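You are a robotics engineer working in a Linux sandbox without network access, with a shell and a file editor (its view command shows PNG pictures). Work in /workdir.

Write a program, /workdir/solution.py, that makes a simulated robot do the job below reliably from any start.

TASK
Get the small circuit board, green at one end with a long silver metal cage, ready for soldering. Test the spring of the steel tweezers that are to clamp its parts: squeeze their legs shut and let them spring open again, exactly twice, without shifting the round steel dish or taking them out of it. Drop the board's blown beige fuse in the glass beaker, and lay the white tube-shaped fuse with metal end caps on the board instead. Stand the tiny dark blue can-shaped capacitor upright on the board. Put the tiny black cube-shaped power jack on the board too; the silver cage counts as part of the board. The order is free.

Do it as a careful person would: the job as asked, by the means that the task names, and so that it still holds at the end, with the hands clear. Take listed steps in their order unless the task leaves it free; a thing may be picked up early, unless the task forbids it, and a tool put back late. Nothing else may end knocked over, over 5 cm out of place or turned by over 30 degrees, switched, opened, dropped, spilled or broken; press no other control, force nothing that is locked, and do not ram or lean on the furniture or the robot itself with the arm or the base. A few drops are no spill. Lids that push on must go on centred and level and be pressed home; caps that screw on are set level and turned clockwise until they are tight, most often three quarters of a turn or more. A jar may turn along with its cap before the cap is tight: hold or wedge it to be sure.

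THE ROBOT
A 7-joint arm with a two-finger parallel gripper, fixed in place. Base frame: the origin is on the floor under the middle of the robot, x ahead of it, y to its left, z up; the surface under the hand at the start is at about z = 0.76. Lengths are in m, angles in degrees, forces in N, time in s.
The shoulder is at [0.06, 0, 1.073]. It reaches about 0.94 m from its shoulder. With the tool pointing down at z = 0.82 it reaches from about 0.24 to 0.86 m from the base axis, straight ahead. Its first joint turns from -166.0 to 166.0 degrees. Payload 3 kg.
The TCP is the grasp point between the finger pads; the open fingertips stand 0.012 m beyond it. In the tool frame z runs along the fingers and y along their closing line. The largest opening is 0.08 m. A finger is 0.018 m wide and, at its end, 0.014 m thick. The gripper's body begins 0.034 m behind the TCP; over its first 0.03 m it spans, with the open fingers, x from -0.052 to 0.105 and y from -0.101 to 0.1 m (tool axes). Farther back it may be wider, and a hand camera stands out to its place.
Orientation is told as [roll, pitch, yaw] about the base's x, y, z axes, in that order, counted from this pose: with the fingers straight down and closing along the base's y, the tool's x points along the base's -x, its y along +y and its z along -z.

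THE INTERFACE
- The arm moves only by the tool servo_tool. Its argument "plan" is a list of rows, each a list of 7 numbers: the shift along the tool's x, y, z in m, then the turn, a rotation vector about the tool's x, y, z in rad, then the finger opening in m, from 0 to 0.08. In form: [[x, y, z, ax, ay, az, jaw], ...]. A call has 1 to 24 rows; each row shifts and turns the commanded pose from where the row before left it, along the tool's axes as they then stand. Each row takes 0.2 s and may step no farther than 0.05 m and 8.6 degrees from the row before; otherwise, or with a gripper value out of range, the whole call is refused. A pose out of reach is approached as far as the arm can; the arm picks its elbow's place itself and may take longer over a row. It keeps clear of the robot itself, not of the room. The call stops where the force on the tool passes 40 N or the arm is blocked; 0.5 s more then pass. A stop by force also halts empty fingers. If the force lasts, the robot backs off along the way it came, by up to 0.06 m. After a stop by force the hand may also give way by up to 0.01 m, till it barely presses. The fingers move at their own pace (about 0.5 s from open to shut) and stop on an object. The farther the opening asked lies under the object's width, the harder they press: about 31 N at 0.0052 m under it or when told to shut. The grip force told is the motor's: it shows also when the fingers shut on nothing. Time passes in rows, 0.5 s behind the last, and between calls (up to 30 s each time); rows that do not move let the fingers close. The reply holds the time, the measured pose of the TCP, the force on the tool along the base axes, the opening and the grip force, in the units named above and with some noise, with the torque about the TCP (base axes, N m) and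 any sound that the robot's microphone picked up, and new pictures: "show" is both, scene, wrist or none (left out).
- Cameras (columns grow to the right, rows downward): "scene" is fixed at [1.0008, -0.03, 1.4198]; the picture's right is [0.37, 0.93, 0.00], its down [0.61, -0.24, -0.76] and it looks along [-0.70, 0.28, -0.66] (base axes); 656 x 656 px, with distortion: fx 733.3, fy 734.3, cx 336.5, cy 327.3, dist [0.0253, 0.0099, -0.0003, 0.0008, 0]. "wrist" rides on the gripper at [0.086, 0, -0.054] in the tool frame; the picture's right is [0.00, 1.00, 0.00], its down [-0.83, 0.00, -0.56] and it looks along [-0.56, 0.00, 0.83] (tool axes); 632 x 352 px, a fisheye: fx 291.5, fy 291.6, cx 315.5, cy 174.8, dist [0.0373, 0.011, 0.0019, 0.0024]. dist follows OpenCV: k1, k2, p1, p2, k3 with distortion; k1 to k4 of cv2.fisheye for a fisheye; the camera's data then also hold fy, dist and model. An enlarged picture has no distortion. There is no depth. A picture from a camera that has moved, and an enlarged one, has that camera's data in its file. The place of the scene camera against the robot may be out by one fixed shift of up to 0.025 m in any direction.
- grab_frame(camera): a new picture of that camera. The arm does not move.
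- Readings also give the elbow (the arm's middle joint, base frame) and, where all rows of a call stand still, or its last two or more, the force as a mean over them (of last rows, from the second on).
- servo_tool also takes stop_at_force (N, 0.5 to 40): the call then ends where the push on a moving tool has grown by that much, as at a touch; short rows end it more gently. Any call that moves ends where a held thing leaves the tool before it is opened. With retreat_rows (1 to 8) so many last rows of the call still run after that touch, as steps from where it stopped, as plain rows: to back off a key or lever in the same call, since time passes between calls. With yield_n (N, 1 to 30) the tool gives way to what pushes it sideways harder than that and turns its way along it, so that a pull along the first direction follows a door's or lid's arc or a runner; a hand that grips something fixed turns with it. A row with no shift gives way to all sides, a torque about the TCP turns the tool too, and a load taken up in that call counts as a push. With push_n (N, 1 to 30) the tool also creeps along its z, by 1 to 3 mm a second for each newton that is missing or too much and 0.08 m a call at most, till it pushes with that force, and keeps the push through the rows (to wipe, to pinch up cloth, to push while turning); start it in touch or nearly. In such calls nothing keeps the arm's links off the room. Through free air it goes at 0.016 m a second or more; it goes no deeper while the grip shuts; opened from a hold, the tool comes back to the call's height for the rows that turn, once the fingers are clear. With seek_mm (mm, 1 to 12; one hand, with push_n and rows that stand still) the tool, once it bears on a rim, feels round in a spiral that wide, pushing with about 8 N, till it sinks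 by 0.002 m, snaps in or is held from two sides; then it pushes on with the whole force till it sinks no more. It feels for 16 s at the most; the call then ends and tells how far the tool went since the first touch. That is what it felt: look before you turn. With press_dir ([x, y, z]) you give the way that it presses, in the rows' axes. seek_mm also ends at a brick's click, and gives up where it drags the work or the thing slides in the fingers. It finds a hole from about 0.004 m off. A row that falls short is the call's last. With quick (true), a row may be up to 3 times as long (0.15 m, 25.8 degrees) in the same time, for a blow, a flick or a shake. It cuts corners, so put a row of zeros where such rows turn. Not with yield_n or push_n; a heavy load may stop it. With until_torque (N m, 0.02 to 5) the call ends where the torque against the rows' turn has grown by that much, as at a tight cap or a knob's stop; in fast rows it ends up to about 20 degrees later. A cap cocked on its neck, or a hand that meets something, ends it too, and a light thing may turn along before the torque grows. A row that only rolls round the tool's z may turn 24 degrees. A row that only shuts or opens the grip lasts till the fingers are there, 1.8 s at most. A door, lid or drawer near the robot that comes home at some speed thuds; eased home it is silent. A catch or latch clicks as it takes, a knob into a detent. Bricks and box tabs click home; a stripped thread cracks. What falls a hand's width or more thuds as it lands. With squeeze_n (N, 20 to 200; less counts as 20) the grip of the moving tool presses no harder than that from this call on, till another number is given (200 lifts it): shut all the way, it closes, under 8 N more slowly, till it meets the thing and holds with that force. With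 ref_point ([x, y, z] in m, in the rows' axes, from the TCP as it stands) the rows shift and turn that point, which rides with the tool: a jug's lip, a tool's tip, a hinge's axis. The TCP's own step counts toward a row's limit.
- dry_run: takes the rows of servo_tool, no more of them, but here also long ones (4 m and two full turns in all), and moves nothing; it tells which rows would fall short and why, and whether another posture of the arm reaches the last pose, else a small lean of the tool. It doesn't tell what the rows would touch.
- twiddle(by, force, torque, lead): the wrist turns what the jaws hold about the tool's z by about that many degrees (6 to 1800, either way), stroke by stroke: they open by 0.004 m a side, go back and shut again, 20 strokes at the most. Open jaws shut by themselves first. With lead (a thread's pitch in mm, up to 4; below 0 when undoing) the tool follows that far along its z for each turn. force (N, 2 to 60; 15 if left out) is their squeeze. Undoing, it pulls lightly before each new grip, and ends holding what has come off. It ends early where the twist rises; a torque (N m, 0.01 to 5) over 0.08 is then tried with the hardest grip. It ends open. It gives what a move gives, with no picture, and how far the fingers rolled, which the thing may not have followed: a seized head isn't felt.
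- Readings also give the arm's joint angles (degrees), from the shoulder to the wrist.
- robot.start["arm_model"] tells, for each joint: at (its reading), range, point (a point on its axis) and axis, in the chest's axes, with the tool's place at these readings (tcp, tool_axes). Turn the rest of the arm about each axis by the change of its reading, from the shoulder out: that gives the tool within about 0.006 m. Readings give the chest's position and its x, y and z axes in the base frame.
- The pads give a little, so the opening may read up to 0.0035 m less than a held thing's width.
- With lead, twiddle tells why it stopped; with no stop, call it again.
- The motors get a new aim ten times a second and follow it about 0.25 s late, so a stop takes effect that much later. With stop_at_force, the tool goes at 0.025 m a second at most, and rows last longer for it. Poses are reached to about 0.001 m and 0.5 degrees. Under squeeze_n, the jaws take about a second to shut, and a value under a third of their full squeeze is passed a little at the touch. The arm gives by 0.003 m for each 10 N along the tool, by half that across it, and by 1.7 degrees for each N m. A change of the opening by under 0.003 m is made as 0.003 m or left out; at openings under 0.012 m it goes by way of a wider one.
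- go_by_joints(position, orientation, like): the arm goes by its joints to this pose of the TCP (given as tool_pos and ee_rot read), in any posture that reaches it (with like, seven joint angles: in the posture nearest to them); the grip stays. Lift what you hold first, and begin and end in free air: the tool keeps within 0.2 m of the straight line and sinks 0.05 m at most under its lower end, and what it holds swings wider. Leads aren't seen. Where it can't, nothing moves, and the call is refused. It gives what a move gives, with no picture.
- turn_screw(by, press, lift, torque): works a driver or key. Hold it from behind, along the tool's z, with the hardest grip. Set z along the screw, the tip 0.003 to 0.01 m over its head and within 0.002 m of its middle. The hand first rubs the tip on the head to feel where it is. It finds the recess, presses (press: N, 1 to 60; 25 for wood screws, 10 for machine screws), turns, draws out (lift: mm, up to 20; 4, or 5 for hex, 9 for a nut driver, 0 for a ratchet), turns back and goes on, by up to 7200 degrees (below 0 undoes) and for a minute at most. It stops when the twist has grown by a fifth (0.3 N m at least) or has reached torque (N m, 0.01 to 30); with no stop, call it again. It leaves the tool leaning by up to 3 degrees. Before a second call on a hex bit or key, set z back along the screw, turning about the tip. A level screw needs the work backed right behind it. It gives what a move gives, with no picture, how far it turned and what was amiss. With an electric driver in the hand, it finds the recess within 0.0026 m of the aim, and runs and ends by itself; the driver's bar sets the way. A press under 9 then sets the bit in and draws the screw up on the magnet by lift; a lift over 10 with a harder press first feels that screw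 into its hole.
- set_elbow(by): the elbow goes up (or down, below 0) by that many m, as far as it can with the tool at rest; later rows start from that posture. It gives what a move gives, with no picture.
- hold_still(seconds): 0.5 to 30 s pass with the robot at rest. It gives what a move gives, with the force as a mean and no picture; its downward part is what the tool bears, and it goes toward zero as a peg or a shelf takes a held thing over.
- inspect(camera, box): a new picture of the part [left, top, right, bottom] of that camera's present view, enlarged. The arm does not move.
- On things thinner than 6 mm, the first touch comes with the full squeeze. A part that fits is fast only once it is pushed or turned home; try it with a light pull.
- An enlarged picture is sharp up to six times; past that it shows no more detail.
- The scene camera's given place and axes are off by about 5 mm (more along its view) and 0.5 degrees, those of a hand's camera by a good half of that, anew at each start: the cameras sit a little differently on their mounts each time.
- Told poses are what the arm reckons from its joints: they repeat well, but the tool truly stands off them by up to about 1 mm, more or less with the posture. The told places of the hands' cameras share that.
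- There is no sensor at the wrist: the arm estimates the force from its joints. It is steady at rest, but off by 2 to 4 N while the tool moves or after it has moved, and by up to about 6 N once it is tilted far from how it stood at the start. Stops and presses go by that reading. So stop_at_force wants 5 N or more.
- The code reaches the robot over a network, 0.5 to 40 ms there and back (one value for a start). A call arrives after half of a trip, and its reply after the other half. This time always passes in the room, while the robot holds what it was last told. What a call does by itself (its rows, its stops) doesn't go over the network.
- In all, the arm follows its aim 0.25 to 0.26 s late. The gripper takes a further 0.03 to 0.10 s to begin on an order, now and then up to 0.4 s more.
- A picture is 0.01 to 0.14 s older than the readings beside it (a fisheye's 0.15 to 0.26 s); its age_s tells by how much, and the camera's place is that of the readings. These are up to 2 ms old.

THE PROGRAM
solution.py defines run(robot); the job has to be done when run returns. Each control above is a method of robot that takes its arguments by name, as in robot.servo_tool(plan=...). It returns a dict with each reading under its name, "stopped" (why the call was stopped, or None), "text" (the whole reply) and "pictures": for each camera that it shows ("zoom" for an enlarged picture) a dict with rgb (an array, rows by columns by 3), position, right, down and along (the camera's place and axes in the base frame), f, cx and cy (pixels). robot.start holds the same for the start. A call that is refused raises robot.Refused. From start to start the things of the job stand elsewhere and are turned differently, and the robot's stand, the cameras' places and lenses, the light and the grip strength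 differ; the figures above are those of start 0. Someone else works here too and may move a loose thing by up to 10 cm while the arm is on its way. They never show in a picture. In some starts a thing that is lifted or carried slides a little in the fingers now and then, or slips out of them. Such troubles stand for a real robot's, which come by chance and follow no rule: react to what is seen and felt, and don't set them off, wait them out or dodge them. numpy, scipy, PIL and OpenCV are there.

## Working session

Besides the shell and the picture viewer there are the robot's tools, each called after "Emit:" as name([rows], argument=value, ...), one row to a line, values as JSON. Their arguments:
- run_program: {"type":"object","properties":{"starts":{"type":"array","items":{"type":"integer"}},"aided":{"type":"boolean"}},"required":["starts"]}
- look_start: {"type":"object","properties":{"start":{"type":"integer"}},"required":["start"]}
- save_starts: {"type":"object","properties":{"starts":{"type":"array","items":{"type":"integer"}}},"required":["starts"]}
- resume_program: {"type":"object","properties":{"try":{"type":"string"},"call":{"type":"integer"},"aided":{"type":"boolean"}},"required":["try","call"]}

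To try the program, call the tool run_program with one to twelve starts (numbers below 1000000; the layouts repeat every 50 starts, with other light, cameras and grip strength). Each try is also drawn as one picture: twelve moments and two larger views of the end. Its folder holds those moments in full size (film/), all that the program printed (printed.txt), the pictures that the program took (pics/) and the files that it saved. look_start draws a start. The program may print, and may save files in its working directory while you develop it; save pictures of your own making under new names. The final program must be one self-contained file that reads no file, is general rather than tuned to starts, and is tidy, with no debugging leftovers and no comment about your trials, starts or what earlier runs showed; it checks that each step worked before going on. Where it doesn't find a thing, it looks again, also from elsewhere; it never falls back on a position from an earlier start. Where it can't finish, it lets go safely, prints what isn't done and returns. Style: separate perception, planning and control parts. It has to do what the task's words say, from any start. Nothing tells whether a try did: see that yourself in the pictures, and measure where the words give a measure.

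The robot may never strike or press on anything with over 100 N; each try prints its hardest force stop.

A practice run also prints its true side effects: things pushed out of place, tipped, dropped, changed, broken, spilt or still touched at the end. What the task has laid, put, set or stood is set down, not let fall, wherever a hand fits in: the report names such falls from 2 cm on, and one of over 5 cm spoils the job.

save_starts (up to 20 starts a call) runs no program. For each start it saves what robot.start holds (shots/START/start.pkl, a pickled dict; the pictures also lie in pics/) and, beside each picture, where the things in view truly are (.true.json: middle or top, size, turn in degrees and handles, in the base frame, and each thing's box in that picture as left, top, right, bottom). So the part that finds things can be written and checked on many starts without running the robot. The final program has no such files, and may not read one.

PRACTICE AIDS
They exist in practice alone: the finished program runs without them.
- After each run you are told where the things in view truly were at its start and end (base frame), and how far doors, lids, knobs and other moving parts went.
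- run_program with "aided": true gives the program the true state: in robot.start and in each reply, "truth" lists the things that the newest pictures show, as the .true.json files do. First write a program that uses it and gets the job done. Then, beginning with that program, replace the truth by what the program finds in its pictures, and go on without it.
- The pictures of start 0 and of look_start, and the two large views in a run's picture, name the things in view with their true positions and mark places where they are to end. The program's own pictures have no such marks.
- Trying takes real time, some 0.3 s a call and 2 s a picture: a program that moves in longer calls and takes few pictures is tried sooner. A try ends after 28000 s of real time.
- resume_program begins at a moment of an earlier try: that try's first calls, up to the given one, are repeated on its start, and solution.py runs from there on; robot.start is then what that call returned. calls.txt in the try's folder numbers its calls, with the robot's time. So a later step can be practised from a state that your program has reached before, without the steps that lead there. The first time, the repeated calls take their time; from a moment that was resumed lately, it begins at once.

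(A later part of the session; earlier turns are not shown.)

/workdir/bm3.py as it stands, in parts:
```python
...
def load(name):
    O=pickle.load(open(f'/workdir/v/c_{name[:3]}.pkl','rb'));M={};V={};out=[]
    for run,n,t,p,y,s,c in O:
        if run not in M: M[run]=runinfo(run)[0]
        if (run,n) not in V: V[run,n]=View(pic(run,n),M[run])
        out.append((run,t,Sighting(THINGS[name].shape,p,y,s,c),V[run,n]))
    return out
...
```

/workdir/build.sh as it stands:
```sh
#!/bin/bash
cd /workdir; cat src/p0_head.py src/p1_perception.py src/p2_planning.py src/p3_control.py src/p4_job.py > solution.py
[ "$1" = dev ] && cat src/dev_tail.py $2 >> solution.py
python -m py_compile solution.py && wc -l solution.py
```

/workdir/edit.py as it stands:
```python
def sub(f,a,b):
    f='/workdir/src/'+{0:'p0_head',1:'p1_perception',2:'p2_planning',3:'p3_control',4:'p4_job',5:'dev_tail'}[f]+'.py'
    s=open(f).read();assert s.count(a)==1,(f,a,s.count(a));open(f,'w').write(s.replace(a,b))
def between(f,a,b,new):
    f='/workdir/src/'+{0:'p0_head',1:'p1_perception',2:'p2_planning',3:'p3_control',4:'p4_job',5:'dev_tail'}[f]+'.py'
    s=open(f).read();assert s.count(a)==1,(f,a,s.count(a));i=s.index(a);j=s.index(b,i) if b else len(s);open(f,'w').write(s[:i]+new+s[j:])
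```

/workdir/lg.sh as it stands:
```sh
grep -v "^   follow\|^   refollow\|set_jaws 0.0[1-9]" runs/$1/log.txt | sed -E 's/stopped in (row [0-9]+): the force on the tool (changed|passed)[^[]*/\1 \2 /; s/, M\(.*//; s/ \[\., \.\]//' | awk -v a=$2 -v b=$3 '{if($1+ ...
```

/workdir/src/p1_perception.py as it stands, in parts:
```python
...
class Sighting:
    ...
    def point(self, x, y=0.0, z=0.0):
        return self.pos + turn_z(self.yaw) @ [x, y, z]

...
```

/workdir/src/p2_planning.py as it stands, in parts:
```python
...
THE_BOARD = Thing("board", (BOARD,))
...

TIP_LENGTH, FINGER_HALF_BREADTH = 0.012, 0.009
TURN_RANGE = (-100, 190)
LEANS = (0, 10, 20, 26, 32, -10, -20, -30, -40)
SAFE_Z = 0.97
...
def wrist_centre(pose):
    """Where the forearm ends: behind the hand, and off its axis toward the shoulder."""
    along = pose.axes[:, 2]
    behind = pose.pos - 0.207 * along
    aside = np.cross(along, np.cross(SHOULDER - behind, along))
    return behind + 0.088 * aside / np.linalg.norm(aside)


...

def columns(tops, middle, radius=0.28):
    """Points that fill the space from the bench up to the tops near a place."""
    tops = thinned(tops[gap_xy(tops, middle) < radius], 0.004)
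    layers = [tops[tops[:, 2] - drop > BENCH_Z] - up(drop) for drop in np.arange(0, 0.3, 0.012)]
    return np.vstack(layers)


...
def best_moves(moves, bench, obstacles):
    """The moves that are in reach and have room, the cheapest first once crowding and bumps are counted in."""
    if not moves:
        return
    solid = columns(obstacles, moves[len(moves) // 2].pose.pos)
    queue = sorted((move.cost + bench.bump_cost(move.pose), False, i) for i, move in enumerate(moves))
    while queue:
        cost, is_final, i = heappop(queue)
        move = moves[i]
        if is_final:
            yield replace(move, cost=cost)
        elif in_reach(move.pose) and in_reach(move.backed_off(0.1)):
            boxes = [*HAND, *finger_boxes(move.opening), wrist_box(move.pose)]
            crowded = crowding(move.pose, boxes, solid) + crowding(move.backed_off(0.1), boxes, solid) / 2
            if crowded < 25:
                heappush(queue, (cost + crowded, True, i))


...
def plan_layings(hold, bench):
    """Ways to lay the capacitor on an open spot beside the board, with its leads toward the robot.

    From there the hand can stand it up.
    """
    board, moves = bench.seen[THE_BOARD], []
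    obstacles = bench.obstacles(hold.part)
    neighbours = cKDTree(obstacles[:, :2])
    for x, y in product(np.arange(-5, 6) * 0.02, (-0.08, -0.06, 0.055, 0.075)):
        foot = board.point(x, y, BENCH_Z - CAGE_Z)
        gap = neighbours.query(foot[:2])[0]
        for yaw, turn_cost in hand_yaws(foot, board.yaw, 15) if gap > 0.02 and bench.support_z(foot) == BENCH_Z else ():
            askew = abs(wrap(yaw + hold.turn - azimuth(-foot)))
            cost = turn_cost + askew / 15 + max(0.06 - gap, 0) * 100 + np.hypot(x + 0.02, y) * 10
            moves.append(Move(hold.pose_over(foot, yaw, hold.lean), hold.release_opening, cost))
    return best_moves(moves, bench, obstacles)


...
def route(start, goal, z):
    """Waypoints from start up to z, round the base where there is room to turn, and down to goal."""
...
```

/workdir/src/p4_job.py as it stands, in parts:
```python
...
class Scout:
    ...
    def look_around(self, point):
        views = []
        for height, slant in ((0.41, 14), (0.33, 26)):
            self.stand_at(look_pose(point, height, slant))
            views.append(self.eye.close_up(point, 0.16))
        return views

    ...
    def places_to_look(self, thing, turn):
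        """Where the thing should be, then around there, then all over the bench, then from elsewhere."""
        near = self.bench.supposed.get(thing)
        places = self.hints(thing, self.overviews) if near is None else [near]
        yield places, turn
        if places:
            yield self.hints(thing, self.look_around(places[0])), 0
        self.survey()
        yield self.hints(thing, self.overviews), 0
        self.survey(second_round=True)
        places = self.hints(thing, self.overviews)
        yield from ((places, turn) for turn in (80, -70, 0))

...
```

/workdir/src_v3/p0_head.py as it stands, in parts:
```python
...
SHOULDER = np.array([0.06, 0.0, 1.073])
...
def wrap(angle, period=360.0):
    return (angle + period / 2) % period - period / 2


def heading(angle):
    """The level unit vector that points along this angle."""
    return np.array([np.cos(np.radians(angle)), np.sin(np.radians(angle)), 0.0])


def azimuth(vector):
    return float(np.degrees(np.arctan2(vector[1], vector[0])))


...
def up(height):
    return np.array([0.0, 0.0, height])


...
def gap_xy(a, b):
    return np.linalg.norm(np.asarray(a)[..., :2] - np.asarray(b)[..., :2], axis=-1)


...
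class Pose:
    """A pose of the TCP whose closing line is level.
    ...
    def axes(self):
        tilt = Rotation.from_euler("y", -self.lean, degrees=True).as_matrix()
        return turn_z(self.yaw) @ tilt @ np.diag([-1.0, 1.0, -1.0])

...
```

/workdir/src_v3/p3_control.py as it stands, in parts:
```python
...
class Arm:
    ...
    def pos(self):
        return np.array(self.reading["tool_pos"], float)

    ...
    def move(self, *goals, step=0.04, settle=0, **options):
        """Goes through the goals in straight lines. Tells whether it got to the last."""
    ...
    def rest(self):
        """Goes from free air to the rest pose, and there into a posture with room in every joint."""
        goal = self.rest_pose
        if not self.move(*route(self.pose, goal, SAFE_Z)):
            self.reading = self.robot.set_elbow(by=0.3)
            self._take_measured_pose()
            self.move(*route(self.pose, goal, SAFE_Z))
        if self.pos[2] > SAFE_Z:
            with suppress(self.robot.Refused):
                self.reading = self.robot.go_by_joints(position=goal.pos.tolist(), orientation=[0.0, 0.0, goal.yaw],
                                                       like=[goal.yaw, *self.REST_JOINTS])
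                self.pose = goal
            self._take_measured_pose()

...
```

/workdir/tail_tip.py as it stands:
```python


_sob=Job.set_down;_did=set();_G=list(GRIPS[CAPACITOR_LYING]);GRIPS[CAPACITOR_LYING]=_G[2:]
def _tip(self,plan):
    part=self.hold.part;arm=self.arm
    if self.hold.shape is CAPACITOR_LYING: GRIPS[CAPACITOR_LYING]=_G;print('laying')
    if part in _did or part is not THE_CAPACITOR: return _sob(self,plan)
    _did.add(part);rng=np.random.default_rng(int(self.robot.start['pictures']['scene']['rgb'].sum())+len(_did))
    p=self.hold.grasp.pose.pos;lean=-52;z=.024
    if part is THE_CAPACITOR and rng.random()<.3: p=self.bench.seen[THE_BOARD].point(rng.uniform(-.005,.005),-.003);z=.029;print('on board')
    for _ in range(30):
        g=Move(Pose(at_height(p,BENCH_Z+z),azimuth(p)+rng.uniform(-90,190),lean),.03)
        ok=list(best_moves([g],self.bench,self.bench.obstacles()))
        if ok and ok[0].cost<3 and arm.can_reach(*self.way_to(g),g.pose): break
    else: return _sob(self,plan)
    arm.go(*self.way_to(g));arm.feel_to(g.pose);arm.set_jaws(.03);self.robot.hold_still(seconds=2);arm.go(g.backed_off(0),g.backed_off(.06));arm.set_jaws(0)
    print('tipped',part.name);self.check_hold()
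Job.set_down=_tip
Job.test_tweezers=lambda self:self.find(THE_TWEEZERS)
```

```bash
cd /workdir; for s in 54 53 110; do echo == $s; n=$(grep -n "slipped out\|recover" runs/025_start$s/log.txt | head -1 | sed -E 's/[0-9]+:([0-9]+).*/\1/'); bash lg.sh 025_start$s $n 999 150 | grep -v "^   recognise" | head -48; done
```

```text
== 54
241 recover -> None
246 scan capacitor [0.535  0.2961 0.8362] 0 -> None
250 hints capacitor -> [[0.7029 0.6224 0.765 ], [0.5408 0.447  0.765 ]]
262 scan capacitor [0.7029 0.6224 0.765 ] 0 -> None
267 scan capacitor [0.5408 0.447  0.765 ] 0 -> None
272 scan capacitor [0.5218 0.43   0.765 ] 0 -> None
291 hints capacitor -> [[0.4862 0.3134 0.765 ], [0.6665 0.7017 0.776 ]]
303 scan capacitor [0.4862 0.3134 0.765 ] 0 -> S([0.4867 0.3126 0.771 ] yaw 339.6 sc 0.95) CAPACITOR_LYING
304 choose capacitor . -> M([0.4867 0.3126 0.7803] yaw -25 lean 10 open 0.0261 cost 6.75 90)
320 scan capacitor [0.4867 0.3126 0.771 ] 0 -> S([0.4867 0.3124 0.771 ] yaw 339.6 sc 0.94) CAPACITOR_LYING
321 choose capacitor . -> M([0.4867 0.3124 0.7803] yaw -25 lean 10 open 0.0261 cost 6.75 90)
327 approach capacitor . -> M([0.4864 0.3122 0.7803] yaw -24 lean 10 open 0.0261 cost 6.75 90)
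328 lower_onto P([0.4864 0.3122 0.7803] -24 10) -> 0.0000
329 set_jaws 0.0000 -> 0.0088
330 pick_up capacitor -> None
331 choose board . -> M([0.3765 0.316  0.7743] yaw 210 lean 10 open 0.0200 cost 2.52 )
338 approach board . -> M([0.3763 0.3158 0.7743] yaw 210 lean 10 open 0.0200 cost 2.52 )
339 servo_tool !! row 11 changed [0.377, 0.3155, 0.7743] 0.0088 []
339 lower_onto P([0.3763 0.3158 0.7713] 210 10) -> 0.0030
355 rest -> None
358 scan capacitor [0.3763 0.3158 0.76  ] 0 -> S([0.3762 0.3159 0.765 ] yaw 209.3 sc 0.99) CAPACITOR_LYING
359 choose capacitor . -> M([0.3701 0.3125 0.7757] yaw 29 lean 32 open 0.0240 cost 0.05 270)
365 servo_tool !! None [0.3521, 0.3026, 0.8218] 0.0237 ['out of reach, approached as far as the arm can: row 2 (row 2: joint 6 at its end (1 is at the
365 approach RAISED Setback('the hand met something on its way to the capacitor') 
365 pick_up RAISED Setback('the hand met something on its way to the capacitor') 
366 recover -> None
367 servo_tool !! None [0.3294, 0.2889, 0.9685] 0.0237 ['out of reach, approached as far as the arm can: row 4 (row 4: joint 5, 6 at its end (1 is at 
368 set_elbow !! None [0.3295, 0.2889, 0.9685] 0.0237 []
369 servo_tool !! None [0.3297, 0.2891, 0.9696] 0.0237 ['out of reach, approached as far as the arm can: row 2 (row 2: joint 5, 6 at its end (1 is at 
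369 rest -> None
370 servo_tool !! None [0.3297, 0.2891, 0.9695] 0.0237 ['out of reach, approached as far as the arm can: row 2 (row 2: joint 5, 6 at its end (1 is at 
371 servo_tool !! None [0.33, 0.2899, 0.9694] 0.0237 ['out of reach, approached as far as the arm can: row 2 (row 2: joint 5, 6 at its end (1 is at th
372 set_elbow !! None [0.3301, 0.2897, 0.9694] 0.0237 []
373 servo_tool !! None [0.3301, 0.2897, 0.9694] 0.0237 ['out of reach, approached as far as the arm can: row 2 (row 2: joint 5, 6 at its end (1 is at 
373 rest -> None
374 servo_tool !! None [0.3301, 0.2897, 0.9694] 0.0237 ['out of reach, approached as far as the arm can: row 2 (row 2: joint 5, 6 at its end (1 is at 
378 servo_tool !! None [0.3301, 0.2897, 0.9694] 0.0237 ['out of reach, approached as far as the arm can: row 2 (row 2: joint 5, 6 at its end (1 is at 
379 set_elbow !! None [0.3301, 0.2897, 0.9694] 0.0237 []
380 servo_tool !! None [0.3313, 0.2908, 0.9696] 0.0237 ['out of reach, approached as far as the arm can: row 2 (row 2: joint 5, 6 at its end (1 is at 
380 rest -> None
381 servo_tool !! None [0.3313, 0.2907, 0.9695] 0.0237 ['out of reach, approached as far as the arm can: row 2 (row 2: joint 5, 6 at its end (1 is at 
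382 servo_tool !! None [0.3313, 0.2907, 0.9695] 0.0237 ['out of reach, approached as far as the arm can: row 2 (row 2: joint 5, 6 at its end (1 is at 
383 set_elbow !! None [0.3313, 0.2907, 0.9695] 0.0237 []
384 servo_tool !! None [0.3313, 0.2907, 0.9695] 0.0237 ['out of reach, approached as far as the arm can: row 2 (row 2: joint 5, 6 at its end (1 is at 
384 rest -> None
385 servo_tool !! None [0.3316, 0.2909, 0.9695] 0.0237 ['out of reach, approached as far as the arm can: row 2 (row 2: joint 5, 6 at its end (1 is at 
389 servo_tool !! None [0.3315, 0.291, 0.9695] 0.0237 ['out of reach, approached as far as the arm can: row 2 (row 2: joint 5, 6 at its end (1 is at t
390 set_elbow !! None [0.3315, 0.291, 0.9695] 0.0237 []
== 53
240 recover -> None
246 scan capacitor [0.5945 0.3384 0.8309] 0 -> None
250 hints capacitor -> [[0.6126 0.2959 0.765 ], [0.7105 0.6593 0.776 ]]
262 scan capacitor [0.6126 0.2959 0.765 ] 0 -> S([0.6132 0.2961 0.765 ] yaw 114.1 sc 0.80) CAPACITOR_LYING
263 choose capacitor . -> M([0.6132 0.2961 0.7743] yaw 104 lean -10 open 0.0281 cost 7.15 90)
269 approach capacitor . -> M([0.6129 0.2962 0.7743] yaw 104 lean -10 open 0.0281 cost 7.15 90)
270 lower_onto P([0.6129 0.2962 0.7743] 104 -10) -> 0.0010
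271 set_jaws 0.0000 -> 0.0000
272 pick_up RAISED Setback('the jaws did not close on the capacitor') 
273 recover -> None
278 scan capacitor [0.6129 0.2962 0.765 ] 0 -> None
282 hints capacitor -> [[0.6102 0.3625 0.765 ], [0.7729 0.555  0.765 ]]
294 scan capacitor [0.6102 0.3625 0.765 ] 0 -> S([0.61   0.3626 0.765 ] yaw 113.8 sc 0.79) CAPACITOR_LYING
295 choose capacitor . -> M([0.61   0.3626 0.773 ] yaw 114 lean 0 open 0.0240 cost 6.42 90)
301 approach capacitor . -> M([0.6098 0.3629 0.773 ] yaw 114 lean 0 open 0.0240 cost 6.42 90)
302 lower_onto P([0.6098 0.3629 0.773 ] 114 0) -> -0.0006
303 set_jaws 0.0000 -> 0.0087
304 pick_up capacitor -> None
305 choose board . -> M([0.3515 0.3407 0.7724] yaw 225 lean 0 open 0.0200 cost 2.51 )
311 approach board . -> M([0.3516 0.3409 0.7724] yaw 225 lean 0 open 0.0200 cost 2.51 )
312 servo_tool !! row 14 changed [0.3521, 0.3414, 0.7725] 0.0087 []
312 lower_onto P([0.3516 0.3409 0.7694] 225 0) -> 0.0031
319 rest -> None
331 scan capacitor [0.3516 0.3409 0.76  ] 0 -> S([0.3535 0.3419 0.765 ] yaw 224.3 sc 0.97) CAPACITOR_LYING
332 choose capacitor . -> M([0.3485 0.337  0.7757] yaw 39 lean 32 open 0.0259 cost 0.23 270)
336 servo_tool !! None [0.3259, 0.318, 0.8354] 0.0255 ['out of reach, approached as far as the arm can: row 10 (row 10: joint 6 at its end (1 is at th
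336 approach RAISED Setback('the hand met something on its way to the capacitor') 
336 pick_up RAISED Setback('the hand met something on its way to the capacitor') 
337 recover -> None
338 servo_tool !! None [0.3014, 0.3245, 1.0153] 0.0255 ['out of reach, approached as far as the arm can: row 3 (row 3: joint 5, 6 at its end (1 is at 
339 set_elbow !! None [0.3014, 0.3245, 1.0153] 0.0255 []
340 servo_tool !! None [0.3014, 0.3245, 1.0153] 0.0255 ['out of reach, approached as far as the arm can: row 2 (row 2: joint 5, 6 at its end (1 is at 
341 rest -> None
353 scan capacitor [0.3549 0.3427 0.765 ] 0 -> S([0.3535 0.3419 0.765 ] yaw 224.8 sc 0.97) CAPACITOR_LYING
354 choose capacitor . -> M([0.3485 0.3369 0.7757] yaw 20 lean 32 open 0.0351 cost 5.48 270)
360 approach capacitor . -> M([0.3496 0.338  0.7757] yaw 15 lean 32 open 0.0351 cost 5.48 270)
361 lower_onto P([0.3496 0.338  0.7757] 15 32) -> -0.0001
362 set_jaws 0.0000 -> 0.0087
363 pick_up capacitor -> None
365 rest -> None
366 choose board . -> M([0.3887 0.4222 0.7817] yaw 0 lean -54 open 0.0200 cost 1.10 )
372 approach board . -> M([0.3897 0.4218 0.7817] yaw 0 lean -54 open 0.0200 cost 1.10 )
373 servo_tool !! row 13 changed [0.39, 0.4222, 0.7826] 0.0087 []
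373 lower_onto P([0.3897 0.4218 0.7787] 0 -54) -> 0.0039
381 is_in_place capacitor -> True
393 scan beaker [0.2035 0.3434 0.815 ] 0 -> S([0.2031 0.3434 0.815 ] yaw 0.0 sc 0.96)
405 scan board [0.3809 0.4253 0.766 ] 0 -> S([0.3801 0.4254 0.766 ] yaw 315.0 sc 0.77)
409 is_in_place beige fuse -> True
== 110
273 recover -> None
279 scan capacitor [ 0.5783 -0.0141  0.836 ] 0 -> None
283 hints capacitor -> [[ 0.9377 -0.1027  0.765 ], [0.9248 0.0056 0.776 ]]
295 scan capacitor [ 0.9377 -0.1027  0.765 ] 0 -> None
300 scan capacitor [0.9248 0.0056 0.776 ] 0 -> None
305 scan capacitor [ 0.9111 -0.0229  0.776 ] 0 -> None
324 hints capacitor -> [[0.9682 0.0014 0.776 ], [ 0.9393 -0.1019  0.765 ]]
330 scan capacitor [0.9682 0.0014 0.776 ] 0 -> None
335 scan capacitor [ 0.7043 -0.0075  0.765 ] 0 -> None
340 scan capacitor [9.038e-01 7.000e-04 7.760e-01] 0 -> None
385 hints capacitor -> [[ 0.9407 -0.1023  0.765 ], [ 0.5605 -0.0657  0.765 ]]
390 scan capacitor [ 0.9407 -0.1023  0.765 ] 80 -> None
402 scan capacitor [ 0.5605 -0.0657  0.765 ] 80 -> S([ 0.5612 -0.0665  0.771 ] yaw 74.7 sc 0.95) CAPACITOR_LYING
403 choose capacitor . -> M([ 0.5612 -0.0665  0.779 ] yaw 75 lean 0 open 0.0240 cost 6.41 90)
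409 approach capacitor . -> M([ 0.5612 -0.066   0.779 ] yaw 76 lean 0 open 0.0240 cost 6.41 90)
410 lower_onto P([ 0.5612 -0.066   0.779 ] 76 0) -> 0.0000
411 set_jaws 0.0000 -> 0.0085
412 pick_up capacitor -> None
413 choose board . -> M([0.4904 0.016  0.773 ] yaw 180 lean 0 open 0.0200 cost 2.42 )
419 approach board . -> M([0.4904 0.0155 0.773 ] yaw 180 lean 0 open 0.0200 cost 2.42 )
420 servo_tool !! row 13 changed [0.4907, 0.0157, 0.7737] 0.0085 []
420 lower_onto P([0.4904 0.0155 0.77  ] 180 0) -> 0.0037
437 scan capacitor [0.4904 0.0155 0.76  ] 0 -> S([0.4909 0.016  0.765 ] yaw 180.3 sc 0.97) CAPACITOR_LYING
438 choose capacitor . -> M([0.4839 0.0159 0.7757] yaw 0 lean 32 open 0.0240 cost 0.01 270)
444 approach capacitor . -> M([0.4867 0.0157 0.7757] yaw 0 lean 32 open 0.0240 cost 0.01 270)
445 lower_onto P([0.4867 0.0157 0.7757] 0 32) -> -0.0001
446 set_jaws 0.0000 -> 0.0088
447 pick_up capacitor -> None
449 rest -> None
450 choose board . -> M([ 0.5678 -0.0757  0.7817] yaw -90 lean -54 open 0.0200 cost 0.57 )
457 approach board . -> M([ 0.5678 -0.076   0.7817] yaw -90 lean -54 open 0.0200 cost 0.57 )
458 lower_onto P([ 0.5678 -0.076   0.7787] -90 -54) -> 0.0010
466 is_in_place capacitor -> True
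478 scan beaker [0.6031 0.1534 0.815 ] 0 -> S([0.6025 0.1533 0.815 ] yaw -0.0 sc 0.95)
490 scan board [ 0.5708 -0.0645  0.766 ] 0 -> S([ 0.5675 -0.0637  0.766 ] yaw 271.9 sc 0.78)
494 is_in_place beige fuse -> True
498 is_in_place white fuse -> True
502 is_in_place power jack -> True
506 is_in_place capacitor -> True
real 1324 cpu 340 calls 507
```

```bash
cd /workdir; python - <<'E'
import pickle,glob
s=pickle.load(open(sorted(glob.glob('shots/*/start.pkl'))[0],'rb'))
print([ (j['range']) for j in s['arm_model']['joints']] if 'joints' in s['arm_model'] else s['arm_model'])
E
grep -n "" runs/025_start54/joints.txt | awk -F'[: ]' '$2>=355 && $2<=470' | cut -c1-90 | head -40; bash lg.sh 025_start54 391 999 130 | grep -v "^   recognise\|!! None" | head -40
```

```text
{'at': [49.49, -20.15, 0.77, 131.17, 0.29, 68.99, 50.11], 'range': [[-164.0, 164.0], [-99.0, 99.0], [-164.0, 164.0], [6.0, 174.0], [-164.0, 164.0], [-33.0, 179.0], [-209.0, 119.0]], 'point': [[0.06, 0.0, 0.0], [0.06, 0.0, 0.0], [-0.0107, -0.0828, 0.2967], [0.0387, -0.0232, 0.3251], [0.2872, 0.2749, 0.2643], [0.2872, 0.2749, 0.2643], [0.3437, 0.3424, 0.1573]], 'axis': [[0.0, 0.0, 1.0], [-0.7603, 0.6495, 0.0], [-0.2238, -0.2619, 0.9388], [-0.7685, 0.6398, -0.0047], [0.5986, 0.7163, -0.3587], [-0.7673, 0.6412, 0.0001], [-0.0002, -0.0001, -1.0]], 'slides': [False, False, False, False, False, False, False], 'tcp': [0.3436, 0.3424, 0.0573], 'tool_axes': [[-1.0, -0.0001, 0.0002], [-0.0001, 1.0, -0.0001], [-0.0002, -0.0001, -1.0]]}
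175:355 go_by_joints [0.43 0.21 1.13] [26, -23, 3, 134, 1, 69, 2]
176:356 servo_tool [0.38 0.26 1.07] [32, -23, 7, 144, 3, 60, -3]
177:360 servo_tool [0.38 0.26 1.07] [32, -23, 7, 144, 3, 60, -3]
178:361 servo_tool [0.32 0.29 0.87] [-54, -13, 111, 172, 9, -25, 22]
179:363 servo_tool [0.35 0.3  0.82] [-87, -24, 140, 165, 0, -33, 30]
180:365 servo_tool [0.35 0.3  0.82] [-86, -26, 138, 164, -3, -33, 33]
181:366 servo_tool [0.33 0.29 0.97] [-56, 16, 127, 154, 102, -33, -73]
182:367 servo_tool [0.33 0.29 0.97] [-24, 2, 78, 133, 165, -33, -144]
183:368 set_elbow [0.33 0.29 0.97] [-24, 2, 78, 133, 165, -33, -144]
184:369 servo_tool [0.33 0.29 0.97] [-25, 1, 78, 132, 165, -33, -144]
185:370 servo_tool [0.33 0.29 0.97] [-25, 1, 78, 132, 165, -33, -144]
186:371 servo_tool [0.33 0.29 0.97] [-24, 2, 78, 132, 164, -33, -143]
187:372 set_elbow [0.33 0.29 0.97] [-24, 2, 78, 132, 164, -33, -144]
188:373 servo_tool [0.33 0.29 0.97] [-24, 2, 78, 132, 164, -33, -144]
189:374 servo_tool [0.33 0.29 0.97] [-24, 2, 78, 132, 164, -33, -144]
190:375 servo_tool [0.33 0.29 0.97] [-24, 2, 78, 132, 164, -33, -144]
191:378 servo_tool [0.33 0.29 0.97] [-24, 2, 78, 132, 164, -33, -144]
192:379 set_elbow [0.33 0.29 0.97] [-24, 2, 78, 132, 164, -33, -144]
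193:380 servo_tool [0.33 0.29 0.97] [-24, 3, 78, 132, 162, -33, -142]
194:381 servo_tool [0.33 0.29 0.97] [-24, 3, 78, 132, 163, -33, -142]
195:382 servo_tool [0.33 0.29 0.97] [-24, 3, 78, 132, 163, -33, -142]
196:383 set_elbow [0.33 0.29 0.97] [-24, 3, 78, 132, 163, -33, -142]
197:384 servo_tool [0.33 0.29 0.97] [-24, 3, 78, 132, 163, -33, -142]
198:385 servo_tool [0.33 0.29 0.97] [-25, 2, 79, 132, 164, -32, -144]
199:386 servo_tool [0.33 0.29 0.97] [-24, 2, 79, 132, 163, -33, -142]
200:389 servo_tool [0.33 0.29 0.97] [-24, 2, 79, 132, 163, -33, -142]
201:390 set_elbow [0.33 0.29 0.97] [-24, 2, 79, 132, 163, -33, -142]
202:391 servo_tool [0.33 0.29 0.97] [-25, 2, 79, 132, 164, -33, -143]
203:392 servo_tool [0.33 0.29 0.97] [-12, 1, 65, 132, 165, -32, -144]
204:393 servo_tool [0.33 0.29 0.97] [-12, 1, 65, 132, 165, -32, -144]
205:394 set_elbow [0.33 0.29 0.97] [-12, 1, 65, 132, 165, -32, -144]
206:395 servo_tool [0.33 0.29 0.97] [-12, 1, 65, 132, 165, -32, -144]
207:396 servo_tool [0.33 0.29 0.97] [-12, 1, 65, 132, 165, -32, -144]
208:397 servo_tool [0.33 0.29 0.97] [-12, 1, 65, 132, 165, -32, -144]
209:400 servo_tool [0.33 0.29 0.97] [-12, 1, 65, 132, 165, -32, -144]
210:401 set_elbow [0.33 0.29 0.97] [-12, 1, 65, 132, 165, -32, -144]
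211:402 servo_tool [0.33 0.29 0.97] [-11, 2, 65, 132, 164, -33, -144]
212:403 servo_tool [0.33 0.29 0.97] [-11, 2, 65, 132, 163, -33, -142]
213:404 servo_tool [0.33 0.29 0.97] [-11, 2, 65, 132, 164, -33, -142]
214:405 set_elbow [0.33 0.29 0.97] [-11, 2, 65, 132, 164, -33, -142]
391 rest -> None
395 rest -> None
402 rest -> None
406 rest -> None
410 scan capacitor [0.3781 0.3162 0.765 ] 0 -> None
413 rest -> None
417 rest -> None
423 rest -> None
427 rest -> None
430 hints capacitor -> [[0.6876 0.6103 0.765 ]]
433 rest -> None
437 rest -> None
444 rest -> None
448 rest -> None
451 scan capacitor [0.6876 0.6103 0.765 ] 0 -> None
454 rest -> None
458 rest -> None
464 rest -> None
468 rest -> None
474 rest -> None
478 rest -> None
484 rest -> None
488 rest -> None
494 rest -> None
498 rest -> None
504 rest -> None
508 rest -> None
514 rest -> None
518 rest -> None
526 rest -> None
533 rest -> None
536 hints capacitor -> [[0.376  0.3154 0.765 ]]
540 rest -> None
547 rest -> None
555 rest -> None
596 hints capacitor -> [[0.3761 0.3159 0.765 ], [0.6637 0.7013 0.776 ]]
608 scan capacitor [0.3761 0.3159 0.765 ] 80 -> S([0.376  0.3163 0.765 ] yaw 209.5 sc 0.92) CAPACITOR_LYING
609 choose capacitor . -> M([0.3699 0.3129 0.7757] yaw 49 lean 32 open 0.0331 cost 4.88 270)
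628 scan capacitor [0.3769 0.3159 0.765 ] 0 -> S([0.3763 0.3159 0.765 ] yaw 209.3 sc 0.98) CAPACITOR_LYING
629 choose capacitor . -> M([0.3702 0.3125 0.7757] yaw 49 lean 32 open 0.0331 cost 4.89 270)
```

```bash
cd /workdir; python - <<'E'
from edit import *
sub(3,'''            self.move(*route(self.pose, goal, SAFE_Z))
        if self.pos[2] > SAFE_Z:
''','''            self.move(*route(replace(self.pose, lean=0.0), goal, SAFE_Z))
        if self.pos[2] > SAFE_Z - 0.04:
''')
sub(2,'''def columns(tops''','''def wrist_strain(pose):
    """A cost that grows as the wrist bends back toward its stop, which it does in leaning out near the base."""
    wrist = wrist_centre(pose) - SHOULDER
    stretch = np.linalg.norm(wrist)
    at_wrist = np.arccos(min((stretch ** 2 + FOREARM ** 2 - UPPER_ARM ** 2) / (2 * FOREARM * stretch), 1.0))
    forearm_pitch = np.arccos(wrist[2] / stretch) + at_wrist
    outward_lean = np.arcsin(pose.axes[:, 2] @ heading(azimuth(wrist)))
    return max(np.degrees(forearm_pitch + outward_lean) - 185, 0.0) / 2


def columns(tops''')
sub(2,'''TIP_LENGTH, FINGER_HALF_BREADTH = 0.012, 0.009
''','''UPPER_ARM, FOREARM = 0.327, 0.393
TIP_LENGTH, FINGER_HALF_BREADTH = 0.012, 0.009
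''')
sub(2,'heappush(queue, (cost + crowded, True, i))','heappush(queue, (cost + crowded + wrist_strain(move.pose), True, i))')
sub(2,'''    """Ways to lay the capacitor on an open spot beside the board, with its leads toward the robot.

    From there the hand can stand it up.
    """''','''    """Ways to lay the capacitor on an open spot beside the board, turned so that the hand can stand it up."""''')
sub(2,'askew = abs(wrap(yaw + hold.turn - azimuth(-foot)))','askew = abs(wrap(yaw + hold.turn - azimuth(-foot) - 70))')
sub(4,'''        if places:
            yield self.hints(thing, self.look_around(places[0])), 0
''','''        if places:
            hints = self.hints(thing, self.look_around(places[0]))
            yield [hint for hint in hints if gap_xy(hint, places[0]) < 0.2], 0
        if thing in self.bench.handled and THE_BOARD in self.bench.seen:
            yield [self.bench.seen[THE_BOARD].point(x) for x in (-0.005, -0.04)], 0
''')
sub(4,'"""Where the thing should be, then around there, then all over the bench, then from elsewhere."""','"""Where the thing should be, around there, on the board, all over the bench, and from elsewhere."""')
E
python - <<'E'
from ds import *
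for r in (.36,.42,.48,.54,.6):
    print(r,[round(wrist_strain(Pose(np.array([r,0,.776]),y,l)),1) for y,l in ((0,0),(0,10),(0,20),(0,32),(70,32),(45,32),(180,-54),(120,-54),(0,-54))])
E
```

```text
0.36 [0.0, np.float64(1.4), np.float64(11.6), np.float64(24.3), 0.0, np.float64(9.4), np.float64(22.4), np.float64(0.3), 0.0]
0.42 [0.0, 0.0, np.float64(6.9), np.float64(18.4), 0.0, np.float64(5.8), np.float64(18.8), 0.0, 0.0]
0.48 [0.0, 0.0, np.float64(2.9), np.float64(13.6), 0.0, np.float64(2.4), np.float64(31.7), 0.0, 0.0]
0.54 [0.0, 0.0, 0.0, np.float64(9.5), 0.0, 0.0, np.float64(26.9), 0.0, 0.0]
0.6 [0.0, 0.0, 0.0, np.float64(5.7), 0.0, 0.0, np.float64(22.5), 0.0, 0.0]
```

```bash
cd /workdir; ./build.sh dev tail_tip.py
```

```text
1754 solution.py
```

Emit:
run_program(starts=[54,53,110,63], aided=true)

```text
start 54: the program ran to its end; ended at 797 s after 415 calls; force stops 0; side effects: none; picture: runs/026_start54/film.png
truly, at the start (base frame, m): tweezers leg middle [0.69, 0.08, 0.778], turned to -0.0 degrees (shut 0.0, open 5.0); beige ceramic fuse middle [0.477, 0.33, 0.769], turned -45.0 degrees; small glass beaker middle [0.326, 0.46, 0.788], turned -152.0 degrees; blue capacitor middle [0.627, 0.35, 0.77], turned 123.0 degrees; card slot board middle [0.491, 0.315, 0.763], turned -45.0 degrees; white ceramic fuse middle [0.663, 0.414, 0.763], turned -27.0 degrees; spare power jack middle [0.451, 0.209, 0.765], turned -19.0 degrees; coin cell middle [0.462, 0.457, 0.762], turned -45.0 degrees; blue penlight cell middle [0.533, 0.443, 0.767], turned 35.0 degrees; spare processor chip middle [0.477, 0.506, 0.762], turned -39.0 degrees; grey penlight cell middle [0.583, 0.393, 0.767], turned 49.0 degrees; supply volts knob middle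 [0.691, 0.472, 0.826], turned to 0.0 degrees (shut 0.0, open 270.0); soldering iron cord middle [0.528, 0.599, 0.766]; supply current limit knob middle [0.731, 0.433, 0.826], turned to 0.0 degrees (shut 0.0, open 270.0)
truly, at the end (base frame, m): tweezers leg middle [0.69, 0.08, 0.778], turned to -0.0 degrees (shut 0.0, open 5.0); beige ceramic fuse middle [0.321, 0.466, 0.772], turned 52.0 degrees; small glass beaker middle [0.326, 0.46, 0.788], turned -152.0 degrees; blue capacitor middle [0.489, 0.312, 0.776], turned -125.0 degrees; card slot board middle [0.49, 0.315, 0.763], turned -45.0 degrees; white ceramic fuse middle [0.471, 0.33, 0.769], turned -134.0 degrees; spare power jack middle [0.453, 0.347, 0.771], turned -120.0 degrees; grey penlight cell middle [0.583, 0.393, 0.767], turned 49.0 degrees; blue penlight cell middle [0.533, 0.443, 0.767], turned 35.0 degrees; coin cell middle [0.462, 0.457, 0.762], turned -45.0 degrees
truly, parts that move: tweezers leg turns from 0 (shut) to 5 (open) degrees: -0 at the start, -0 to -0 on the way, -0 at the end; supply volts knob turns from 0 (shut) to 270 (open) degrees: 0 at the start, 0 to 0 on the way, 0 at the end; supply current limit knob turns from 0 (shut) to 270 (open) degrees: 0 at the start, 0 to 0 on the way, 0 at the end; multimeter dial turns from 0 (shut) to 144 (open) degrees: 0 at the start, 0 to 0 on the way, 0 at the end; solder station heat knob turns from 0 (shut) to 180 (open) degrees: 0 at the start, 0 to 0 on the way, 0 at the end; supply power switch turns from 0 (shut) to 40 (open) degrees: -0 at the start, -0 to -0 on the way, -0 at the end; top left parts cabinet drawer slides from 0 (shut) to 125 (open) mm: 0 at the start, 0 to 0 on the way, 0 at the end
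on board
tipped capacitor
Trouble in move_part: the capacitor has slipped out
Lost sight of the capacitor; looking again.
laying
Lost sight of the board; looking again.
Not done: the tweezers were squeezed 0 times, not twice.

start 53: the program ran to its end; ended at 736 s after 396 calls; force stops 0; side effects: none; picture: runs/026_start53/film.png
truly, at the start (base frame, m): tweezers leg middle [0.581, 0.19, 0.778], turned to -0.0 degrees (shut 0.0, open 5.0); beige ceramic fuse middle [0.368, 0.439, 0.769], turned -45.0 degrees; small glass beaker middle [0.204, 0.343, 0.788], turned -82.0 degrees; blue capacitor middle [0.614, 0.295, 0.77], turned 66.0 degrees; card slot board middle [0.382, 0.424, 0.763], turned -45.0 degrees; white ceramic fuse middle [0.462, 0.586, 0.763], turned 159.0 degrees; spare power jack middle [0.326, 0.23, 0.765], turned 93.0 degrees; steel tweezers middle [0.586, 0.192, 0.778], turned -47.0 degrees; steel parts dish middle [0.594, 0.184, 0.781], turned -45.0 degrees; grey penlight cell middle [0.474, 0.502, 0.767], turned 49.0 degrees; power resistor middle [0.643, 0.333, 0.765], turned -35.0 degrees; blue penlight cell middle [0.424, 0.552, 0.767], turned 35.0 degrees
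truly, at the end (base frame, m): tweezers leg middle [0.581, 0.19, 0.778], turned to -0.0 degrees (shut 0.0, open 5.0); beige ceramic fuse middle [0.211, 0.34, 0.772], turned -122.0 degrees; small glass beaker middle [0.204, 0.343, 0.788], turned -82.0 degrees; blue capacitor middle [0.379, 0.421, 0.776], turned 103.0 degrees; card slot board middle [0.381, 0.424, 0.763], turned -44.0 degrees; white ceramic fuse middle [0.361, 0.437, 0.769], turned -135.0 degrees; spare power jack middle [0.345, 0.456, 0.771], turned -150.0 degrees; coin cell middle [0.353, 0.566, 0.762], turned -45.0 degrees; blue penlight cell middle [0.424, 0.552, 0.767], turned 35.0 degrees; grey penlight cell middle [0.474, 0.502, 0.767], turned 49.0 degrees; spare processor chip middle [0.367, 0.615, 0.762], turned -39.0 degrees
truly, parts that move: tweezers leg turns from 0 (shut) to 5 (open) degrees: -0 at the start, -0 to -0 on the way, -0 at the end; multimeter dial turns from 0 (shut) to 144 (open) degrees: 0 at the start, 0 to 0 on the way, 0 at the end; brush slider slides from 0 (shut) to 19 (open) mm: 0 at the start, 0 to 0 on the way, 0 at the end; solder station heat knob turns from 0 (shut) to 180 (open) degrees: 0 at the start, 0 to 0 on the way, 0 at the end; supply volts knob turns from 0 (shut) to 270 (open) degrees: 0 at the start, 0 to 0 on the way, 0 at the end; supply current limit knob turns from 0 (shut) to 270 (open) degrees: 0 at the start, 0 to 0 on the way, 0 at the end; supply power switch turns from 0 (shut) to 40 (open) degrees: -0 at the start, -0 to -0 on the way, -0 at the end
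Lost sight of the power jack; looking again.
tipped capacitor
Trouble in move_part: the capacitor has slipped out
laying
Not done: the tweezers were squeezed 0 times, not twice.

start 110: the program ran to its end; ended at 864 s after 465 calls; force stops 0; side effects: none; picture: runs/026_start110/film.png
truly, at the start (base frame, m): tweezers leg middle [0.544, -0.372, 0.778], turned to -0.0 degrees (shut 0.0, open 5.0); beige ceramic fuse middle [0.57, -0.045, 0.769], turned -90.0 degrees; small glass beaker middle [0.602, 0.153, 0.788], turned -105.0 degrees; blue capacitor middle [0.787, -0.387, 0.77], turned 122.0 degrees; card slot board middle [0.57, -0.065, 0.763], turned -90.0 degrees; white ceramic fuse middle [0.781, -0.323, 0.763], turned 116.0 degrees; spare power jack middle [0.599, -0.245, 0.765], turned -148.0 degrees; steel tweezers middle [0.55, -0.374, 0.778], turned -92.0 degrees; steel parts dish middle [0.55, -0.385, 0.781], turned -90.0 degrees
truly, at the end (base frame, m): tweezers leg middle [0.544, -0.372, 0.778], turned to -0.0 degrees (shut 0.0, open 5.0); small glass beaker middle [0.602, 0.153, 0.788], turned -105.0 degrees; blue capacitor middle [0.566, -0.067, 0.776], turned -33.0 degrees; card slot board middle [0.57, -0.065, 0.763], turned -90.0 degrees; white ceramic fuse middle [0.568, -0.042, 0.769], turned -179.0 degrees; spare power jack middle [0.567, -0.016, 0.771], turned 105.0 degrees; steel tweezers middle [0.55, -0.374, 0.778], turned -92.0 degrees; steel parts dish middle [0.55, -0.385, 0.781], turned -90.0 degrees; grey penlight cell middle [0.69, -0.075, 0.767], turned 4.0 degrees
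truly, parts that move: tweezers leg turns from 0 (shut) to 5 (open) degrees: -0 at the start, -0 to -0 on the way, -0 at the end; multimeter dial turns from 0 (shut) to 144 (open) degrees: 0 at the start, 0 to 0 on the way, 0 at the end; supply volts knob turns from 0 (shut) to 270 (open) degrees: 0 at the start, 0 to 0 on the way, 0 at the end; solder station heat knob turns from 0 (shut) to 180 (open) degrees: 0 at the start, 0 to 0 on the way, 0 at the end; supply current limit knob turns from 0 (shut) to 270 (open) degrees: 0 at the start, 0 to 0 on the way, 0 at the end; supply power switch turns from 0 (shut) to 40 (open) degrees: -0 at the start, -0 to -0 on the way, -0 at the end; top left parts cabinet drawer slides from 0 (shut) to 125 (open) mm: 0 at the start, 0 to 0 on the way, 0 at the end
on board
tipped capacitor
Trouble in move_part: the capacitor has slipped out
Lost sight of the capacitor; looking again.
laying
Lost sight of the capacitor; looking again.
Trouble in move_part: stopped in row 20: the held thing left the tool; the commanded pose is now the measured one
Lost sight of the capacitor; looking again.
Not done: the tweezers were squeezed 0 times, not twice.

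start 63: the program ran to its end; ended at 577 s after 295 calls; force stops 0; side effects: none; picture: runs/026_start63/film.png
truly, at the start (base frame, m): tweezers leg middle [0.551, 0.219, 0.778], turned to -0.0 degrees (shut 0.0, open 5.0); beige ceramic fuse middle [0.338, 0.468, 0.769], turned -45.0 degrees; small glass beaker middle [0.19, 0.447, 0.788], turned -45.0 degrees; blue capacitor middle [0.666, 0.345, 0.77], turned 46.0 degrees; card slot board middle [0.352, 0.454, 0.763], turned -45.0 degrees; white ceramic fuse middle [0.572, 0.418, 0.763], turned 60.0 degrees; spare power jack middle [0.262, 0.367, 0.765], turned -1.0 degrees; red test lead plug middle [0.047, 0.648, 0.794], turned -46.0 degrees; black test lead plug middle [0.034, 0.661, 0.794], turned -46.0 degrees; black test lead middle [0.131, 0.639, 0.767]; multimeter dial middle [0.064, 0.694, 0.79], turned to 0.0 degrees (shut 0.0, open 144.0); red test lead middle [0.101, 0.698, 0.779]; black multimeter middle [0.069, 0.698, 0.775], turned -46.0 degrees; white keyboard brush middle [-0.036, 0.719, 0.771], turned -124.0 degrees; coin cell middle [0.324, 0.595, 0.762], turned -45.0 degrees; black test probe middle [0.309, 0.675, 0.765], turned -136.0 degrees
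truly, at the end (base frame, m): tweezers leg middle [0.551, 0.219, 0.778], turned to -0.0 degrees (shut 0.0, open 5.0); beige ceramic fuse middle [0.19, 0.448, 0.772], turned -120.0 degrees; small glass beaker middle [0.19, 0.447, 0.788], turned -45.0 degrees; blue capacitor middle [0.354, 0.448, 0.776], turned 117.0 degrees; card slot board middle [0.354, 0.452, 0.763], turned -45.0 degrees; white ceramic fuse middle [0.336, 0.464, 0.769], turned 45.0 degrees; spare power jack middle [0.319, 0.484, 0.771], turned -105.0 degrees; coin cell middle [0.324, 0.595, 0.762], turned -45.0 degrees; blue penlight cell middle [0.395, 0.581, 0.767], turned 35.0 degrees; black test lead middle [0.131, 0.639, 0.767]; grey penlight cell middle [0.444, 0.532, 0.767], turned 49.0 degrees; spare processor chip middle [0.338, 0.645, 0.762], turned -39.0 degrees; black test probe middle [0.309, 0.675, 0.765], turned -136.0 degrees
truly, parts that move: tweezers leg turns from 0 (shut) to 5 (open) degrees: -0 at the start, -0 to -0 on the way, -0 at the end; multimeter dial turns from 0 (shut) to 144 (open) degrees: 0 at the start, 0 to 0 on the way, 0 at the end; brush slider slides from 0 (shut) to 19 (open) mm: 0 at the start, 0 to 0 on the way, 0 at the end; socket lock screw turns from 0 (shut) to 180 (open) degrees: 0 at the start, 0 to 0 on the way, 0 at the end; supply volts knob turns from 0 (shut) to 270 (open) degrees: 0 at the start, 0 to 0 on the way, 0 at the end; supply power switch turns from 0 (shut) to 40 (open) degrees: -0 at the start, -0 to -0 on the way, -0 at the end; supply current limit knob turns from 0 (shut) to 270 (open) degrees: 0 at the start, 0 to 0 on the way, 0 at the end
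Not done: the tweezers were squeezed 0 times, not twice.
```

```bash
cd /workdir; ./build.sh dev; rm -rf src_v3; cp -r src src_v3
```

```text
1735 solution.py
```

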